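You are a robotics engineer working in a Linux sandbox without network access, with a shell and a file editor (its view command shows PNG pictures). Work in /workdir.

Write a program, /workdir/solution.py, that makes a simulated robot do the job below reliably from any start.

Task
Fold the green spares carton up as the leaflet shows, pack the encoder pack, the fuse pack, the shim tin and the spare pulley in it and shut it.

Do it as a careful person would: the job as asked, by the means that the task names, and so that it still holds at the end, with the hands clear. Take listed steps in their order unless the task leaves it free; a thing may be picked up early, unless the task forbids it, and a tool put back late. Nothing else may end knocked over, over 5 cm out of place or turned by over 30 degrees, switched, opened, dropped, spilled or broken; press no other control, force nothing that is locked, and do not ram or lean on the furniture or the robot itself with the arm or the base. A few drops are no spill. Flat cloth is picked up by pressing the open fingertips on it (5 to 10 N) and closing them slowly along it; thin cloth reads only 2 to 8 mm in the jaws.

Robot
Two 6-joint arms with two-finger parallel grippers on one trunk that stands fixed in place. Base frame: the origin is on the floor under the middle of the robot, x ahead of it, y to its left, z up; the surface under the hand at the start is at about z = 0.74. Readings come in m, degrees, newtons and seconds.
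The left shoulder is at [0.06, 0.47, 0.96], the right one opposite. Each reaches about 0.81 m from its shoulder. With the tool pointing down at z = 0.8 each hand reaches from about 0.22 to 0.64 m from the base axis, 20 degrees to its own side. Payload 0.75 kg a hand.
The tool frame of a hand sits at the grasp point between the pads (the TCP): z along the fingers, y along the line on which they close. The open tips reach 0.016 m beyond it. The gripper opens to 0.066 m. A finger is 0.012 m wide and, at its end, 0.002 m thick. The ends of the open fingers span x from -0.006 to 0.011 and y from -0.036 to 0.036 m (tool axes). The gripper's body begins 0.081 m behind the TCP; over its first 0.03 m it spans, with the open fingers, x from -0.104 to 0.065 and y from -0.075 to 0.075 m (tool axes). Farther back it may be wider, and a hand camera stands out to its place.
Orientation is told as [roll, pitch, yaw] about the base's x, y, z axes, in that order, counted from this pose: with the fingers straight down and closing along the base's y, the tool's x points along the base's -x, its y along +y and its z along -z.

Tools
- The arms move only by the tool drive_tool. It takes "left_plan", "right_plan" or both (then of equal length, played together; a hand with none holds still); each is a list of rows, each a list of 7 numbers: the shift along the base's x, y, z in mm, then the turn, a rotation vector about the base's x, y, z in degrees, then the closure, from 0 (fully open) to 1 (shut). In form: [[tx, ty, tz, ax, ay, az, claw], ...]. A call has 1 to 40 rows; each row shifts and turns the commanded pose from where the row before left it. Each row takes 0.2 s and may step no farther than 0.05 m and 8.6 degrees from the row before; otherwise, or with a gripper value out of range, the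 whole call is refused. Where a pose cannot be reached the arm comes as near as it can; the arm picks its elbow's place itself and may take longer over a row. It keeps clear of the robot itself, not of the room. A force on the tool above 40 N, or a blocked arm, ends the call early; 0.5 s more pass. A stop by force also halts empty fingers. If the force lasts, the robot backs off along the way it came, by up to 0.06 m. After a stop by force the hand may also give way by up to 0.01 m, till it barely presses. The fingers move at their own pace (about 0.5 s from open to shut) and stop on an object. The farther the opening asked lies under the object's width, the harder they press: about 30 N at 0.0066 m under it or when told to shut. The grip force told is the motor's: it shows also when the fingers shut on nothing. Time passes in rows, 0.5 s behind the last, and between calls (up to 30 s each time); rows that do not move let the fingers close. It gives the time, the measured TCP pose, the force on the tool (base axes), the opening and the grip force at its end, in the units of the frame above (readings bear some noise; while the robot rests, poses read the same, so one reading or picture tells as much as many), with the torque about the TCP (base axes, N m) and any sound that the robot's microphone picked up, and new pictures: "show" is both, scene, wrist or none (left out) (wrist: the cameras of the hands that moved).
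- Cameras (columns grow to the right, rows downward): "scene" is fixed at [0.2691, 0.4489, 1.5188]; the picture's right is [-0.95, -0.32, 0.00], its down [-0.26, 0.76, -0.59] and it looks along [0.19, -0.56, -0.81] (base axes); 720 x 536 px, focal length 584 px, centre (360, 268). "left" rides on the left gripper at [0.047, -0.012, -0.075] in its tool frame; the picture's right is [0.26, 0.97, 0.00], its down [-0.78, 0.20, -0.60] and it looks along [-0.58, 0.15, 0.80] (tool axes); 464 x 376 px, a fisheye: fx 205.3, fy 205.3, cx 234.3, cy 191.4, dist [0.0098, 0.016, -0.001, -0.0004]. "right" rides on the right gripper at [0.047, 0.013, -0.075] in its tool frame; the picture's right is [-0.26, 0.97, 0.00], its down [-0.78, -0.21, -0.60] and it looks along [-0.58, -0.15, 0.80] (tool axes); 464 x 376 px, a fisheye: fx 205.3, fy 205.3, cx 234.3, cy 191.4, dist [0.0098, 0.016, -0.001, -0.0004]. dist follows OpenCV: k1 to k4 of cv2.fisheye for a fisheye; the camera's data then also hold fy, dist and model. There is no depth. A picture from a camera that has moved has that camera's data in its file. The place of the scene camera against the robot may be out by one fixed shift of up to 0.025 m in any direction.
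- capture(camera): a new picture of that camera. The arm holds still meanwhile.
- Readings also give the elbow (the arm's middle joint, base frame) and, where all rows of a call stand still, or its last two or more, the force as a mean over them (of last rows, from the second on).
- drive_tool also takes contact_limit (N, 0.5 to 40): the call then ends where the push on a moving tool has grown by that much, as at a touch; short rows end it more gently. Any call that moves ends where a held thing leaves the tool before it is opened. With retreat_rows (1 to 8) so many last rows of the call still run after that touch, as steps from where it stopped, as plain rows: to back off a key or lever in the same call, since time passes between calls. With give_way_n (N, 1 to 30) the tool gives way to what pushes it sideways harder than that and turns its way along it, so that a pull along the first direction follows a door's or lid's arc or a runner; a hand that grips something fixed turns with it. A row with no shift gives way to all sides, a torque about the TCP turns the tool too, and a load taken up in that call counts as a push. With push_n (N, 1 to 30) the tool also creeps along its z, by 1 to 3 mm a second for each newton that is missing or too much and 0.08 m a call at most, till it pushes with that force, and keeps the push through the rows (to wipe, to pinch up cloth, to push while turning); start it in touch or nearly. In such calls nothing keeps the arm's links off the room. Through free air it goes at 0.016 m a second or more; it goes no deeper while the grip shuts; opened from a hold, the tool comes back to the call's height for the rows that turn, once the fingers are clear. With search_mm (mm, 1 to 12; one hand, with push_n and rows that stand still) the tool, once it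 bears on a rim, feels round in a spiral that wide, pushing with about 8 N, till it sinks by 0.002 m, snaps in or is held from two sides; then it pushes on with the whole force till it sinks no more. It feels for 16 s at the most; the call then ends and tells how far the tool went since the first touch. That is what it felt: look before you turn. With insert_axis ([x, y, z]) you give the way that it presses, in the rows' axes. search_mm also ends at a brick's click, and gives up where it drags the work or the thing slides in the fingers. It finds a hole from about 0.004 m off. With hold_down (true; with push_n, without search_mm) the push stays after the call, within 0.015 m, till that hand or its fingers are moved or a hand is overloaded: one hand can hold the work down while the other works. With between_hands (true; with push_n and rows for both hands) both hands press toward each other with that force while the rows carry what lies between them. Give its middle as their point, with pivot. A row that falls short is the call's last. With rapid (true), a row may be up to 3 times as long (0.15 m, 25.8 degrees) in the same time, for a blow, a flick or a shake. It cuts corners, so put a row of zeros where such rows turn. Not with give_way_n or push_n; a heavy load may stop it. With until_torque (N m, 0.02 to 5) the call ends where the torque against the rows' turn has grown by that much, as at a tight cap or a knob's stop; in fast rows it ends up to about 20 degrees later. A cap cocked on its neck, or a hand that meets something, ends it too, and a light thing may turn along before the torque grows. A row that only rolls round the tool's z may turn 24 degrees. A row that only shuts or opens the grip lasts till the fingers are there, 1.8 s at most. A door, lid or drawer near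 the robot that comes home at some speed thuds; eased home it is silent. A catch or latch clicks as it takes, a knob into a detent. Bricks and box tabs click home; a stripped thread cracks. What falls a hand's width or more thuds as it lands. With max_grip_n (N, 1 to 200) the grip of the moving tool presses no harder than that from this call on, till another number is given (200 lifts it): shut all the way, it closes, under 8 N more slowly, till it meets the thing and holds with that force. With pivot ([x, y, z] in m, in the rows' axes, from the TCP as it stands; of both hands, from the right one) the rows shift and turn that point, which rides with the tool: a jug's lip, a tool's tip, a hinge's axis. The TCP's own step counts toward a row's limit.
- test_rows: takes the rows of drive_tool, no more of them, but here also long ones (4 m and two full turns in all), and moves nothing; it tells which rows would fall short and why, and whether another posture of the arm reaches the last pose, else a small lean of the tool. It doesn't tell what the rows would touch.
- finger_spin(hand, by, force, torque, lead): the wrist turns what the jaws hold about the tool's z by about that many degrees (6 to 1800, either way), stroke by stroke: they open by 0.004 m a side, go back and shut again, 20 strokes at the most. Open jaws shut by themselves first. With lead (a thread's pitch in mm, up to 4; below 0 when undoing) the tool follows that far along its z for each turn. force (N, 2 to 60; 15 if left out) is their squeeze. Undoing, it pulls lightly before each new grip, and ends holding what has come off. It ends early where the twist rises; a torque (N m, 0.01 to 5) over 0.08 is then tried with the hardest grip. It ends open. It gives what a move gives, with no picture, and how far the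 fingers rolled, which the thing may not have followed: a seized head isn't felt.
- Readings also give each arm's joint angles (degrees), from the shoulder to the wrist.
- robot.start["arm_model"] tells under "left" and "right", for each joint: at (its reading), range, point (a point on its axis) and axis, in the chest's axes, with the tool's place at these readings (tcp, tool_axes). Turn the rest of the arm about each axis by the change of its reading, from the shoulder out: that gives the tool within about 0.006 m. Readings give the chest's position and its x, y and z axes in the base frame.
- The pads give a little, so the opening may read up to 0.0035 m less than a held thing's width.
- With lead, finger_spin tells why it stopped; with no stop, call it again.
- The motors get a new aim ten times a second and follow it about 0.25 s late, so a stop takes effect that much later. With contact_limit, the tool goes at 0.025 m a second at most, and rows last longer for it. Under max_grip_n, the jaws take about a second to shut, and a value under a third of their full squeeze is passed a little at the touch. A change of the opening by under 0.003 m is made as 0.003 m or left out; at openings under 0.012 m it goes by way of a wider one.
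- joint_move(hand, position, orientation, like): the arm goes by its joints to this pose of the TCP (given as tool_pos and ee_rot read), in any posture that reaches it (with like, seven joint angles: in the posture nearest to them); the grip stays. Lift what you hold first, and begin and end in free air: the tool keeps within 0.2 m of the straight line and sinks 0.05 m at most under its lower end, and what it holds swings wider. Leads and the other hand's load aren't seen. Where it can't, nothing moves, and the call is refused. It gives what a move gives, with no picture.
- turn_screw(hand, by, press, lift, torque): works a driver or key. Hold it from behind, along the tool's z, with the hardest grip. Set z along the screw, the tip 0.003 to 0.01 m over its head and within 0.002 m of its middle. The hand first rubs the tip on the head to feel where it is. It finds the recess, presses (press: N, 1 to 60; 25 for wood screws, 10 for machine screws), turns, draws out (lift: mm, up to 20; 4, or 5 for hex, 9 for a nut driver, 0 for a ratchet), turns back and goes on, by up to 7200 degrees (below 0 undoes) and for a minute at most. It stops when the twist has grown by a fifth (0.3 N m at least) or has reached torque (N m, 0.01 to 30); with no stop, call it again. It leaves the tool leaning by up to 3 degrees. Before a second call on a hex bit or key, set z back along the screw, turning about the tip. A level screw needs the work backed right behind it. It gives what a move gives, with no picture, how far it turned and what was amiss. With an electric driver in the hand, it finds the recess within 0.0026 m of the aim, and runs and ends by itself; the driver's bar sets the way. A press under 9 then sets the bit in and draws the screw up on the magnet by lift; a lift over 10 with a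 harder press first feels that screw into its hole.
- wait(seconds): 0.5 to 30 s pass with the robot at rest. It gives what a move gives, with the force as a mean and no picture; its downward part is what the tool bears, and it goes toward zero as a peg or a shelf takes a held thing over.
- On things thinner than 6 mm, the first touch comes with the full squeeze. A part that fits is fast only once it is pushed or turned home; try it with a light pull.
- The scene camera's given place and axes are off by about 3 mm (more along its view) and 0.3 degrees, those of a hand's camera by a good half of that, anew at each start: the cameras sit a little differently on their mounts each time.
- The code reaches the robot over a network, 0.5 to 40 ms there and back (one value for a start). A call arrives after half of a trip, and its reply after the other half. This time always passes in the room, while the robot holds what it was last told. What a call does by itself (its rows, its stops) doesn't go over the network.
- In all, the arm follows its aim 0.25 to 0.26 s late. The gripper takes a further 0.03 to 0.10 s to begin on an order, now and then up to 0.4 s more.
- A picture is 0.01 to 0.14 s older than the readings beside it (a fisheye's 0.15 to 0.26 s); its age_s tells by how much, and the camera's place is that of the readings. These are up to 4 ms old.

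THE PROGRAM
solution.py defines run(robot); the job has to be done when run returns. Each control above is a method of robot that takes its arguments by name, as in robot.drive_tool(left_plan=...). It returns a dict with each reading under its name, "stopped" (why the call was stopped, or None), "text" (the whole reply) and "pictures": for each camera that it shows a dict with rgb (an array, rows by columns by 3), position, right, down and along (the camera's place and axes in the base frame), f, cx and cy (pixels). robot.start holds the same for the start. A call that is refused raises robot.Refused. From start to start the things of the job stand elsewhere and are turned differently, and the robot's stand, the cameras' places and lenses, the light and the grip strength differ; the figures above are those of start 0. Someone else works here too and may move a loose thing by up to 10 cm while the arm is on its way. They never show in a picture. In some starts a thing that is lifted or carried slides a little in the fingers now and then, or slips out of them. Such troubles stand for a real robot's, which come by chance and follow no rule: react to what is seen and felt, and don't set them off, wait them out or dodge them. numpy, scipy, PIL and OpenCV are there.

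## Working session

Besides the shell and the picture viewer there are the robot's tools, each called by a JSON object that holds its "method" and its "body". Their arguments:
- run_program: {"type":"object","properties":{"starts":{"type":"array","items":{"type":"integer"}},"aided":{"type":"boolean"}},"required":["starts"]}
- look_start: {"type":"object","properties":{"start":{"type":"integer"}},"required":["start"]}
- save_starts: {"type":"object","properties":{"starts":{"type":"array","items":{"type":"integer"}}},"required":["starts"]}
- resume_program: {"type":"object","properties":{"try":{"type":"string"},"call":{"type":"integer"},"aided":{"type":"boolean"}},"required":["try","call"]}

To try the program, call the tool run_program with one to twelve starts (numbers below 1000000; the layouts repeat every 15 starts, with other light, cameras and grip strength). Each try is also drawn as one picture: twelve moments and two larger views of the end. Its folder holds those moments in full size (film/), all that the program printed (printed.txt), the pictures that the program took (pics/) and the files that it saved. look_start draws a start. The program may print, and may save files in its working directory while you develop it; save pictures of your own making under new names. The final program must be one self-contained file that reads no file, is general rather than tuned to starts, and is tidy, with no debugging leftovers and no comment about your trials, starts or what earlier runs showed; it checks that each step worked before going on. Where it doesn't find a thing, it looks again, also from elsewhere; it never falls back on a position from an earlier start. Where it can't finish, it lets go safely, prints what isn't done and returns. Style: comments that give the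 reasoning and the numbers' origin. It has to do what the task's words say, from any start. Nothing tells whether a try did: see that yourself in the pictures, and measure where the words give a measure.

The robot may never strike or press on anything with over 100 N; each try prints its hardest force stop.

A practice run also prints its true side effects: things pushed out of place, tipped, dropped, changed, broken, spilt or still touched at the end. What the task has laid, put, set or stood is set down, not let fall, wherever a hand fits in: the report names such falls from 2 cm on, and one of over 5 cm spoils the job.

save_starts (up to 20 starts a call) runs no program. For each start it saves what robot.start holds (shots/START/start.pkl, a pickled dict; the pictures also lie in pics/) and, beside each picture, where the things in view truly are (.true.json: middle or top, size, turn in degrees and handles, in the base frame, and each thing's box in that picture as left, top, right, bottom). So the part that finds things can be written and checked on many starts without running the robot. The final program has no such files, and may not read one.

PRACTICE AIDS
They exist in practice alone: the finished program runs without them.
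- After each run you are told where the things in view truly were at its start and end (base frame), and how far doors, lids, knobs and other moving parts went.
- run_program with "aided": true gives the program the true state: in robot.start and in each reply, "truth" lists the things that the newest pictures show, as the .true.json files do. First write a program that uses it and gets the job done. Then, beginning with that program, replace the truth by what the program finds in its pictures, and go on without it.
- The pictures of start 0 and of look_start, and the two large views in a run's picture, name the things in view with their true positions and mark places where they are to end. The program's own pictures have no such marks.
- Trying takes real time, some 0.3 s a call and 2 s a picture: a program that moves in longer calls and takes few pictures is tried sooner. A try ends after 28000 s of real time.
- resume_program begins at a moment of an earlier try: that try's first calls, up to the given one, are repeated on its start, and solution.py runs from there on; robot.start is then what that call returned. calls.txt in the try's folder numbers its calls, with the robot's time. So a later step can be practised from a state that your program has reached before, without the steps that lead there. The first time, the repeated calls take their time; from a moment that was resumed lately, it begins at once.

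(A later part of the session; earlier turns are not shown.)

{"method": "run_program", "body": {"starts": [75,76,77,78,79,80]}}

```text
start 75: the program ran to its end; ended at 1039 s after 599 calls; force stops 0; side effects: none; picture: runs/119_start75/film.png
truly, at the start (base frame, m): green spares carton middle [0.386, 0.016, 0.741], turned -96.0 degrees; encoder pack middle [0.357, 0.216, 0.749], turned 75.0 degrees; green spares carton inside top [0.388, 0.015, 0.743], turned -96.0 degrees; fuse pack middle [0.584, -0.201, 0.749], turned 51.0 degrees; shim tin middle [0.363, -0.15, 0.749], turned -88.0 degrees; spare pulley middle [0.477, 0.218, 0.748], turned 172.0 degrees; green spares carton left front ear middle [0.313, 0.137, 0.741], turned to -0.0 degrees (shut 90.0, open 0.0); green spares carton left side middle [0.398, 0.128, 0.741], turned to 0.0 degrees (shut 90.0, open 0.0); green spares carton front wall middle [0.304, 0.024, 0.741], turned to -0.0 degrees (shut 90.0, open 0.0); green spares carton wall top middle [0.279, 0.027, 0.741], turned to -0.0 degrees (shut 90.0, open 0.0); green spares carton right front ear middle [0.29, -0.088, 0.741], turned to -0.0 degrees (shut 90.0, open 0.0); green spares carton inner wall middle [0.255, 0.029, 0.741], turned to 0.0 degrees (shut 90.0, open 0.0); green spares carton right side middle [0.375, -0.097, 0.741], turned to 0.0 degrees (shut 90.0, open 0.0); green spares carton left back ear middle [0.48, 0.119, 0.741], turned to 0.0 degrees (shut 90.0, open 0.0); green spares carton right back ear middle [0.457, -0.105, 0.741], turned to 0.0 degrees (shut 90.0, open 0.0); green spares carton back wall middle [0.469, 0.007, 0.741], turned to -0.0 degrees (shut 90.0, open 0.0)
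truly, at the end (base frame, m): green spares carton inside top [0.389, -0.024, 0.743], turned -4.0 degrees; green spares carton wall top middle [0.385, -0.084, 0.785], turned to 82.9 degrees (shut 90.0, open 0.0); green spares carton front wall middle [0.385, -0.088, 0.763], turned to 89.4 degrees (shut 90.0, open 0.0); green spares carton lid flap middle [0.386, -0.076, 0.769], turned to 87.1 degrees (shut 90.0, open 0.0); green spares carton inner wall middle [0.386, -0.08, 0.764], turned to 96.1 degrees (shut 90.0, open 0.0); yellow tray middle [0.405, 0.32, 0.752], turned -180.0 degrees; green spares carton back wall middle [0.393, 0.037, 0.763], turned to 87.0 degrees (shut 90.0, open 0.0); green spares carton lid middle [0.39, -0.019, 0.785], turned to 92.2 degrees (shut 90.0, open 0.0); scrap tray middle [0.505, -0.32, 0.754], turned -90.0 degrees; green spares carton right side middle [0.481, -0.032, 0.763], turned to 89.7 degrees (shut 90.0, open 0.0); green spares carton left lid wing middle [0.304, -0.016, 0.77], turned to 96.5 degrees (shut 90.0, open 0.0); green spares carton left side middle [0.298, -0.02, 0.763], turned to 91.3 degrees (shut 90.0, open 0.0); green wheel middle [0.455, -0.48, 0.901], turned -90.0 degrees; roller spacer middle [0.455, -0.48, 0.92], turned -90.0 degrees; roller bearing middle [0.455, -0.48, 0.937], turned -90.0 degrees; orange wheel middle [0.455, -0.48, 0.863], turned -90.0 degrees
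truly, parts that move: green spares carton left front ear turns from 90 (shut) to 0 (open) degrees: -0 at the start, -77.3 to 143.8 on the way, 89.6 at the end; green spares carton left side turns from 90 (shut) to 0 (open) degrees: 0 at the start, 0 to 160.2 on the way, 91.3 at the end; green spares carton front wall turns from 90 (shut) to 0 (open) degrees: -0 at the start, -0 to 90.7 on the way, 89.4 at the end; green spares carton wall top turns from 90 (shut) to 0 (open) degrees: -0 at the start, -0 to 97.2 on the way, 82.9 at the end; green spares carton right front ear turns from 90 (shut) to 0 (open) degrees: -0 at the start, -78.1 to 142.6 on the way, 89.5 at the end; green spares carton inner wall turns from 90 (shut) to 0 (open) degrees: 0 at the start, 0 to 109.2 on the way, 96.1 at the end; green spares carton right side turns from 90 (shut) to 0 (open) degrees: 0 at the start, 0 to 160.5 on the way, 89.7 at the end; green spares carton left back ear turns from 90 (shut) to 0 (open) degrees: 0 at the start, -77.3 to 154.4 on the way, 89.4 at the end
The carton is folded, packed and shut.

start 76: the program ran to its end; ended at 1025 s after 589 calls; force stops 0; side effects: none; picture: runs/119_start76/film.png
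truly, at the start (base frame, m): green spares carton middle [0.362, 0.058, 0.741], turned -95.0 degrees; encoder pack middle [0.614, 0.195, 0.749], turned 67.0 degrees; green spares carton inside top [0.363, 0.057, 0.743], turned -95.0 degrees; fuse pack middle [0.483, -0.164, 0.749], turned -27.0 degrees; shim tin middle [0.281, -0.13, 0.749], turned 125.0 degrees; spare pulley middle [0.265, 0.32, 0.748], turned 142.0 degrees; green spares carton left side middle [0.371, 0.17, 0.741], turned to 0.0 degrees (shut 90.0, open 0.0); green spares carton left front ear middle [0.286, 0.177, 0.741], turned to -0.0 degrees (shut 90.0, open 0.0); green spares carton right side middle [0.352, -0.055, 0.741], turned to 0.0 degrees (shut 90.0, open 0.0); green spares carton right front ear middle [0.267, -0.048, 0.741], turned to -0.0 degrees (shut 90.0, open 0.0); green spares carton left back ear middle [0.453, 0.163, 0.741], turned to 0.0 degrees (shut 90.0, open 0.0); green spares carton right back ear middle [0.435, -0.062, 0.741], turned to 0.0 degrees (shut 90.0, open 0.0); yellow tray middle [0.405, 0.37, 0.752], turned -180.0 degrees; green spares carton front wall middle [0.279, 0.064, 0.741], turned to -0.0 degrees (shut 90.0, open 0.0); green spares carton wall top middle [0.254, 0.066, 0.741], turned to -0.0 degrees (shut 90.0, open 0.0); green spares carton inner wall middle [0.23, 0.068, 0.741], turned to -0.0 degrees (shut 90.0, open 0.0)
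truly, at the end (base frame, m): green spares carton inside top [0.391, -0.024, 0.743], turned 0.0 degrees; green spares carton wall top middle [0.391, -0.085, 0.785], turned to 82.8 degrees (shut 90.0, open 0.0); green spares carton front wall middle [0.391, -0.088, 0.763], turned to 89.4 degrees (shut 90.0, open 0.0); green spares carton lid flap middle [0.391, -0.076, 0.765], turned to 85.5 degrees (shut 90.0, open 0.0); scrap tray middle [0.507, -0.277, 0.754], turned -88.0 degrees; green spares carton back wall middle [0.391, 0.037, 0.763], turned to 87.2 degrees (shut 90.0, open 0.0); green spares carton lid middle [0.391, -0.019, 0.783], turned to 94.1 degrees (shut 90.0, open 0.0); yellow tray middle [0.405, 0.37, 0.752], turned -180.0 degrees; green wheel middle [0.455, -0.43, 0.901], turned -90.0 degrees; roller spacer middle [0.455, -0.43, 0.92], turned -90.0 degrees; roller spacer middle [0.455, -0.43, 0.882], turned -90.0 degrees; roller bearing middle [0.455, -0.43, 0.937], turned -90.0 degrees; orange wheel middle [0.455, -0.43, 0.863], turned -90.0 degrees; roller spacer middle [0.455, -0.43, 0.845], turned -90.0 degrees; green wheel middle [0.455, -0.43, 0.826], turned -90.0 degrees; green spares carton right side middle [0.482, -0.026, 0.763], turned to 91.3 degrees (shut 90.0, open 0.0)
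truly, parts that move: green spares carton left side turns from 90 (shut) to 0 (open) degrees: 0 at the start, 0 to 160.5 on the way, 91.7 at the end; green spares carton left front ear turns from 90 (shut) to 0 (open) degrees: -0 at the start, -78.1 to 142.4 on the way, 89.6 at the end; green spares carton right side turns from 90 (shut) to 0 (open) degrees: 0 at the start, 0 to 160.4 on the way, 91.3 at the end; green spares carton right front ear turns from 90 (shut) to 0 (open) degrees: -0 at the start, -77.7 to 142.8 on the way, 89.6 at the end; green spares carton left back ear turns from 90 (shut) to 0 (open) degrees: 0 at the start, -78 to 156.1 on the way, 89.4 at the end; green spares carton right back ear turns from 90 (shut) to 0 (open) degrees: 0 at the start, -77.7 to 159 on the way, 89.5 at the end; green spares carton front wall turns from 90 (shut) to 0 (open) degrees: -0 at the start, -0 to 90.7 on the way, 89.4 at the end; green spares carton wall top turns from 90 (shut) to 0 (open) degrees: -0 at the start, -0 to 98.7 on the way, 82.8 at the end
Trying to clear a place: stopped in row 7 (right hand): the held thing left the tool; the commanded pose is now the measured one
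The carton is folded, packed and shut.

start 77: the program ran to its end; ended at 955 s after 549 calls; force stops 0; side effects: none; picture: runs/119_start77/film.png
truly, at the start (base frame, m): green spares carton middle [0.37, -0.052, 0.741], turned -86.0 degrees; encoder pack middle [0.396, 0.135, 0.749], turned 176.0 degrees; green spares carton inside top [0.372, -0.051, 0.743], turned -86.0 degrees; fuse pack middle [0.46, -0.242, 0.749], turned -32.0 degrees; shim tin middle [0.376, -0.342, 0.749], turned 111.0 degrees; spare pulley middle [0.28, 0.263, 0.748], turned -37.0 degrees; green spares carton right front ear middle [0.292, -0.17, 0.741], turned to -0.0 degrees (shut 90.0, open 0.0); green spares carton right side middle [0.377, -0.164, 0.741], turned to 0.0 degrees (shut 90.0, open 0.0); green spares carton front wall middle [0.287, -0.057, 0.741], turned to -0.0 degrees (shut 90.0, open 0.0); green spares carton left front ear middle [0.277, 0.056, 0.741], turned to -0.0 degrees (shut 90.0, open 0.0); green spares carton wall top middle [0.262, -0.059, 0.741], turned to -0.0 degrees (shut 90.0, open 0.0); green spares carton inner wall middle [0.238, -0.06, 0.741], turned to 0.0 degrees (shut 90.0, open 0.0); green spares carton left side middle [0.362, 0.061, 0.741], turned to 0.0 degrees (shut 90.0, open 0.0); green spares carton right back ear middle [0.46, -0.159, 0.741], turned to 0.0 degrees (shut 90.0, open 0.0); green spares carton back wall middle [0.453, -0.046, 0.741], turned to -0.0 degrees (shut 90.0, open 0.0); green spares carton left back ear middle [0.445, 0.067, 0.741], turned to 0.0 degrees (shut 90.0, open 0.0)
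truly, at the end (base frame, m): green spares carton inside top [0.394, -0.028, 0.743], turned -2.0 degrees; green spares carton wall top middle [0.392, -0.088, 0.785], turned to 83.8 degrees (shut 90.0, open 0.0); yellow tray middle [0.405, 0.27, 0.752], turned -180.0 degrees; green spares carton front wall middle [0.392, -0.091, 0.763], turned to 89.4 degrees (shut 90.0, open 0.0); green spares carton inner wall middle [0.392, -0.084, 0.764], turned to 95.2 degrees (shut 90.0, open 0.0); green spares carton lid flap middle [0.392, -0.08, 0.767], turned to 86.3 degrees (shut 90.0, open 0.0); green spares carton lid middle [0.394, -0.022, 0.784], turned to 93.2 degrees (shut 90.0, open 0.0); green spares carton back wall middle [0.396, 0.033, 0.763], turned to 87.1 degrees (shut 90.0, open 0.0); green spares carton right side middle [0.485, -0.032, 0.763], turned to 91.6 degrees (shut 90.0, open 0.0); green spares carton left lid wing middle [0.309, -0.022, 0.768], turned to 95.7 degrees (shut 90.0, open 0.0); green spares carton left side middle [0.303, -0.026, 0.763], turned to 91.3 degrees (shut 90.0, open 0.0); scrap tray middle [0.505, -0.37, 0.754], turned -90.0 degrees; stamp middle [0.275, 0.4, 0.764], turned 90.0 degrees; green wheel middle [0.455, -0.53, 0.901], turned -90.0 degrees; roller spacer middle [0.455, -0.53, 0.92], turned -90.0 degrees; roller bearing middle [0.455, -0.53, 0.937], turned -90.0 degrees
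truly, parts that move: green spares carton right front ear turns from 90 (shut) to 0 (open) degrees: -0 at the start, -78.5 to 136.9 on the way, 89.6 at the end; green spares carton right side turns from 90 (shut) to 0 (open) degrees: 0 at the start, -0.1 to 160.6 on the way, 91.6 at the end; green spares carton front wall turns from 90 (shut) to 0 (open) degrees: -0 at the start, -0 to 90.7 on the way, 89.4 at the end; green spares carton left front ear turns from 90 (shut) to 0 (open) degrees: -0 at the start, -78.8 to 143.8 on the way, 89.6 at the end; green spares carton wall top turns from 90 (shut) to 0 (open) degrees: -0 at the start, -0 to 98 on the way, 83.8 at the end; green spares carton inner wall turns from 90 (shut) to 0 (open) degrees: 0 at the start, 0 to 109.1 on the way, 95.2 at the end; green spares carton left side turns from 90 (shut) to 0 (open) degrees: 0 at the start, 0 to 160.7 on the way, 91.3 at the end; green spares carton right back ear turns from 90 (shut) to 0 (open) degrees: 0 at the start, -78.5 to 155.2 on the way, 89.4 at the end
The carton is folded, packed and shut.

start 78: the program ran to its end; ended at 1040 s after 600 calls; force stops 0; side effects: none; picture: runs/119_start78/film.png
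truly, at the start (base frame, m): green spares carton middle [0.353, 0.015, 0.741], turned -92.0 degrees; encoder pack middle [0.292, 0.222, 0.749], turned 142.0 degrees; green spares carton inside top [0.355, 0.015, 0.743], turned -92.0 degrees; fuse pack middle [0.49, -0.204, 0.749], turned 100.0 degrees; shim tin middle [0.343, -0.16, 0.749], turned -18.0 degrees; spare pulley middle [0.528, 0.197, 0.748], turned -132.0 degrees; green spares carton right back ear middle [0.431, -0.101, 0.741], turned to 0.0 degrees (shut 90.0, open 0.0); green spares carton right side middle [0.349, -0.098, 0.741], turned to 0.0 degrees (shut 90.0, open 0.0); green spares carton right lid wing middle [0.513, -0.094, 0.741], turned to 0.0 degrees (shut 90.0, open 0.0); green spares carton right front ear middle [0.263, -0.094, 0.741], turned to -0.0 degrees (shut 90.0, open 0.0); green spares carton back wall middle [0.436, 0.012, 0.741], turned to -0.0 degrees (shut 90.0, open 0.0); green spares carton lid middle [0.514, 0.008, 0.741], turned to -0.0 degrees (shut 90.0, open 0.0); green spares carton front wall middle [0.27, 0.018, 0.741], turned to -0.0 degrees (shut 90.0, open 0.0); green spares carton wall top middle [0.245, 0.019, 0.741], turned to -0.0 degrees (shut 90.0, open 0.0); green spares carton left side middle [0.358, 0.128, 0.741], turned to 0.0 degrees (shut 90.0, open 0.0); green spares carton left front ear middle [0.272, 0.131, 0.741], turned to -0.0 degrees (shut 90.0, open 0.0)
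truly, at the end (base frame, m): green spares carton inside top [0.389, -0.021, 0.743], turned -2.0 degrees; green spares carton wall top middle [0.387, -0.081, 0.785], turned to 83.4 degrees (shut 90.0, open 0.0); green spares carton front wall middle [0.387, -0.085, 0.763], turned to 89.4 degrees (shut 90.0, open 0.0); green spares carton inner wall middle [0.387, -0.078, 0.764], turned to 95.6 degrees (shut 90.0, open 0.0); yellow tray middle [0.405, 0.32, 0.752], turned -180.0 degrees; green spares carton lid flap middle [0.387, -0.073, 0.764], turned to 85.0 degrees (shut 90.0, open 0.0); green spares carton back wall middle [0.391, 0.04, 0.763], turned to 87.2 degrees (shut 90.0, open 0.0); scrap tray middle [0.505, -0.32, 0.754], turned -90.0 degrees; green spares carton lid middle [0.389, -0.016, 0.783], turned to 94.6 degrees (shut 90.0, open 0.0); green spares carton right side middle [0.48, -0.026, 0.763], turned to 91.7 degrees (shut 90.0, open 0.0); green spares carton left lid wing middle [0.304, -0.015, 0.767], turned to 97.0 degrees (shut 90.0, open 0.0); green spares carton left side middle [0.298, -0.02, 0.763], turned to 91.0 degrees (shut 90.0, open 0.0); green wheel middle [0.455, -0.48, 0.901], turned -90.0 degrees; roller spacer middle [0.455, -0.48, 0.92], turned -90.0 degrees; roller bearing middle [0.455, -0.48, 0.937], turned -90.0 degrees; orange wheel middle [0.455, -0.48, 0.863], turned -90.0 degrees
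truly, parts that move: green spares carton right back ear turns from 90 (shut) to 0 (open) degrees: 0 at the start, -78.6 to 157.4 on the way, 89.4 at the end; green spares carton right side turns from 90 (shut) to 0 (open) degrees: 0 at the start, 0 to 160.6 on the way, 91.7 at the end; green spares carton right lid wing turns from 90 (shut) to 0 (open) degrees: 0 at the start, 0 to 165.9 on the way, 98.8 at the end; green spares carton right front ear turns from 90 (shut) to 0 (open) degrees: -0 at the start, -78.6 to 138.4 on the way, 89.6 at the end; green spares carton back wall turns from 90 (shut) to 0 (open) degrees: -0 at the start, -0.8 to 90.7 on the way, 87.2 at the end; green spares carton lid turns from 90 (shut) to 0 (open) degrees: -0 at the start, -2.2 to 95 on the way, 94.6 at the end; green spares carton front wall turns from 90 (shut) to 0 (open) degrees: -0 at the start, -0 to 90.7 on the way, 89.4 at the end; green spares carton wall top turns from 90 (shut) to 0 (open) degrees: -0 at the start, -0 to 97.5 on the way, 83.4 at the end
The carton is folded, packed and shut.

start 79: the program ran to its end; ended at 1170 s after 680 calls; force stops 0; side effects: none; picture: runs/119_start79/film.png
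truly, at the start (base frame, m): green spares carton middle [0.369, 0.091, 0.741], turned -120.0 degrees; encoder pack middle [0.635, 0.189, 0.749], turned -83.0 degrees; green spares carton inside top [0.37, 0.091, 0.743], turned -120.0 degrees; fuse pack middle [0.323, -0.188, 0.749], turned 45.0 degrees; shim tin middle [0.294, -0.06, 0.749], turned 4.0 degrees; spare pulley middle [0.293, 0.294, 0.748], turned -43.0 degrees; green spares carton left front ear middle [0.352, 0.232, 0.741], turned to -0.0 degrees (shut 90.0, open 0.0); green spares carton right side middle [0.312, -0.006, 0.741], turned to 0.0 degrees (shut 90.0, open 0.0); green spares carton left side middle [0.426, 0.189, 0.741], turned to 0.0 degrees (shut 90.0, open 0.0); green spares carton right back ear middle [0.383, -0.048, 0.741], turned to 0.0 degrees (shut 90.0, open 0.0); green spares carton right front ear middle [0.238, 0.037, 0.741], turned to -0.0 degrees (shut 90.0, open 0.0); green spares carton front wall middle [0.297, 0.133, 0.741], turned to -0.0 degrees (shut 90.0, open 0.0); green spares carton wall top middle [0.275, 0.146, 0.741], turned to -0.0 degrees (shut 90.0, open 0.0); green spares carton inner wall middle [0.254, 0.158, 0.741], turned to 0.0 degrees (shut 90.0, open 0.0); green spares carton left back ear middle [0.497, 0.147, 0.741], turned to 0.0 degrees (shut 90.0, open 0.0); green spares carton right lid wing middle [0.459, -0.08, 0.741], turned to 0.0 degrees (shut 90.0, open 0.0)
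truly, at the end (base frame, m): green spares carton inside top [0.387, -0.03, 0.743], turned 0.0 degrees; green spares carton wall top middle [0.386, -0.091, 0.785], turned to 82.3 degrees (shut 90.0, open 0.0); green spares carton front wall middle [0.386, -0.094, 0.763], turned to 89.4 degrees (shut 90.0, open 0.0); green spares carton inner wall middle [0.386, -0.087, 0.764], turned to 96.7 degrees (shut 90.0, open 0.0); green spares carton lid flap middle [0.386, -0.082, 0.765], turned to 85.5 degrees (shut 90.0, open 0.0); scrap tray middle [0.505, -0.22, 0.754], turned -90.0 degrees; green wheel middle [0.455, -0.38, 0.901], turned -90.0 degrees; roller spacer middle [0.455, -0.38, 0.92], turned -90.0 degrees; green spares carton lid middle [0.387, -0.025, 0.783], turned to 94.0 degrees (shut 90.0, open 0.0); roller spacer middle [0.455, -0.38, 0.882], turned -90.0 degrees; roller bearing middle [0.455, -0.38, 0.937], turned -90.0 degrees; orange wheel middle [0.455, -0.38, 0.863], turned -90.0 degrees; roller thumb nut middle [0.455, -0.38, 0.95], turned -90.0 degrees; roller spacer middle [0.455, -0.38, 0.845], turned -90.0 degrees; green wheel middle [0.455, -0.38, 0.826], turned -90.0 degrees; green spares carton right side middle [0.477, -0.033, 0.763], turned to 91.6 degrees (shut 90.0, open 0.0)
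truly, parts that move: green spares carton left front ear turns from 90 (shut) to 0 (open) degrees: -0 at the start, -77.7 to 140.8 on the way, 89.6 at the end; green spares carton right side turns from 90 (shut) to 0 (open) degrees: 0 at the start, 0 to 160.5 on the way, 91.6 at the end; green spares carton left side turns from 90 (shut) to 0 (open) degrees: 0 at the start, 0 to 160.3 on the way, 91.7 at the end; green spares carton right back ear turns from 90 (shut) to 0 (open) degrees: 0 at the start, -78.1 to 159.5 on the way, 89.4 at the end; green spares carton right front ear turns from 90 (shut) to 0 (open) degrees: -0 at the start, -78.1 to 142.6 on the way, 89.6 at the end; green spares carton front wall turns from 90 (shut) to 0 (open) degrees: -0 at the start, -0 to 90.7 on the way, 89.4 at the end; green spares carton wall top turns from 90 (shut) to 0 (open) degrees: -0 at the start, -0 to 98.7 on the way, 82.3 at the end; green spares carton inner wall turns from 90 (shut) to 0 (open) degrees: 0 at the start, 0 to 108.9 on the way, 96.7 at the end
Trying to fold the right wing: the right wing stands at 59 degrees only
Trying to fold the right wing: the right wing stands at 61 degrees only
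The carton is folded, packed and shut.

start 80: the program ran to its end; ended at 1046 s after 600 calls; force stops 0; side effects: none; picture: runs/119_start80/film.png
truly, at the start (base frame, m): green spares carton middle [0.387, 0.055, 0.741], turned -110.0 degrees; encoder pack middle [0.444, 0.228, 0.749], turned -24.0 degrees; green spares carton inside top [0.389, 0.055, 0.743], turned -110.0 degrees; fuse pack middle [0.524, -0.185, 0.749], turned 56.0 degrees; shim tin middle [0.347, -0.206, 0.749], turned -114.0 degrees; spare pulley middle [0.584, 0.209, 0.748], turned -45.0 degrees; green spares carton left front ear middle [0.345, 0.19, 0.741], turned to -0.0 degrees (shut 90.0, open 0.0); green spares carton left side middle [0.425, 0.162, 0.741], turned to 0.0 degrees (shut 90.0, open 0.0); yellow tray middle [0.405, 0.32, 0.752], turned -180.0 degrees; green spares carton front wall middle [0.309, 0.083, 0.741], turned to -0.0 degrees (shut 90.0, open 0.0); green spares carton wall top middle [0.285, 0.092, 0.741], turned to -0.0 degrees (shut 90.0, open 0.0); green spares carton right front ear middle [0.269, -0.023, 0.741], turned to -0.0 degrees (shut 90.0, open 0.0); green spares carton left back ear middle [0.503, 0.134, 0.741], turned to 0.0 degrees (shut 90.0, open 0.0); green spares carton inner wall middle [0.262, 0.1, 0.741], turned to 0.0 degrees (shut 90.0, open 0.0); green spares carton right side middle [0.349, -0.051, 0.741], turned to 0.0 degrees (shut 90.0, open 0.0); green spares carton right back ear middle [0.427, -0.079, 0.741], turned to 0.0 degrees (shut 90.0, open 0.0)
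truly, at the end (base frame, m): green spares carton inside top [0.388, -0.027, 0.743], turned 1.0 degrees; green spares carton wall top middle [0.389, -0.087, 0.785], turned to 83.8 degrees (shut 90.0, open 0.0); green spares carton front wall middle [0.389, -0.091, 0.763], turned to 89.4 degrees (shut 90.0, open 0.0); green spares carton lid flap middle [0.389, -0.079, 0.766], turned to 85.8 degrees (shut 90.0, open 0.0); yellow tray middle [0.405, 0.321, 0.752], turned -180.0 degrees; scrap tray middle [0.505, -0.32, 0.754], turned -90.0 degrees; green spares carton lid middle [0.388, -0.022, 0.784], turned to 93.7 degrees (shut 90.0, open 0.0); green spares carton back wall middle [0.387, 0.034, 0.763], turned to 87.2 degrees (shut 90.0, open 0.0); green spares carton right side middle [0.479, -0.027, 0.763], turned to 91.7 degrees (shut 90.0, open 0.0); green spares carton left lid wing middle [0.303, -0.026, 0.768], turned to 98.8 degrees (shut 90.0, open 0.0); green spares carton left side middle [0.297, -0.03, 0.763], turned to 91.7 degrees (shut 90.0, open 0.0); roller spacer middle [0.455, -0.48, 0.92], turned -90.0 degrees; orange wheel middle [0.455, -0.48, 0.863], turned -90.0 degrees; roller spacer middle [0.455, -0.48, 0.845], turned -90.0 degrees; green wheel middle [0.455, -0.48, 0.826], turned -90.0 degrees; roller spacer middle [0.455, -0.48, 0.807], turned -90.0 degrees
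truly, parts that move: green spares carton left front ear turns from 90 (shut) to 0 (open) degrees: -0 at the start, -76.1 to 141 on the way, 89.6 at the end; green spares carton left side turns from 90 (shut) to 0 (open) degrees: 0 at the start, 0 to 160.1 on the way, 91.7 at the end; green spares carton front wall turns from 90 (shut) to 0 (open) degrees: -0 at the start, -0 to 90.7 on the way, 89.4 at the end; green spares carton wall top turns from 90 (shut) to 0 (open) degrees: -0 at the start, -0 to 98.9 on the way, 83.8 at the end; green spares carton right front ear turns from 90 (shut) to 0 (open) degrees: -0 at the start, -78.5 to 143.1 on the way, 89.6 at the end; green spares carton left back ear turns from 90 (shut) to 0 (open) degrees: 0 at the start, -76.1 to 163.1 on the way, 90.1 at the end; green spares carton inner wall turns from 90 (shut) to 0 (open) degrees: 0 at the start, 0 to 109.5 on the way, 95.2 at the end; green spares carton right side turns from 90 (shut) to 0 (open) degrees: 0 at the start, 0 to 160.6 on the way, 91.7 at the end
The carton is folded, packed and shut.
```

```bash
cd /workdir; cat dev/ends.py; python3 dev/ends.py 119; ls runs/119_start75 runs/119_start75/film; ls runs/119_start75/pics | tail -30 | tr '\n' ' '
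```

```text
# for each try: the last wrist picture that shows all four spares in the open carton, and the last two pictures
import sys,glob,cv2,numpy as np,json
rows=[]
for d in sorted(glob.glob(f'/workdir/runs/{sys.argv[1]}_start*')):
    P=sorted(glob.glob(d+'/pics/*_left.png')+glob.glob(d+'/pics/*_right.png'),key=lambda p:int(p.split('/')[-1].split('_')[0]))
    def packing(p):
        j=json.load(open(p[:-3]+'json')); j=j.get('camera',j); pos=j['position']; a=j['along']
        return 0.2<pos[0]<0.32 and abs(pos[1])<0.06 and 0.88<pos[2]<0.94 and abs(a[1])<0.3
    k=[p for p in P if packing(p)]
    ims=[cv2.imread(p) for p in (k[-1],P[-1])]
    ims=[cv2.resize((255*(im/255.)**.75).astype('u1'),(300,243),interpolation=cv2.INTER_AREA) for im in ims]
    cv2.putText(ims[0],d.split('_')[-1],(4,16),0,0.6,(0,0,255),2); rows.append(np.hstack(ims))
if len(rows)%2: rows.append(0*rows[0])
cv2.imwrite('/tmp/m.png',np.vstack([np.hstack(rows[i:i+2]) for i in range(0,len(rows),2)]))
runs/119_start75:
calls.txt
film
film.png
pics
printed.txt
solution.py

runs/119_start75/film:
00_0s.png
01_41s.png
02_77s.png
03_119s.png
04_171s.png
05_247s.png
06_357s.png
07_491s.png
08_682s.png
09_799s.png
10_936s.png
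11_1039s.png
549_right.json 549_right.png 552_right.json 552_right.png 561_right.json 561_right.png 567_right.json 567_right.png 570_left.json 570_left.png 577_left.json 577_left.png 583_left.json 583_left.png 586_right.json 586_right.png 593_right.json 593_right.png 596_right.json 596_right.png 600_left.json 600_left.png 614_left.json 614_left.png 617_right.json 617_right.png 633_right.json 633_right.png 653_right.json 653_right.png 
```

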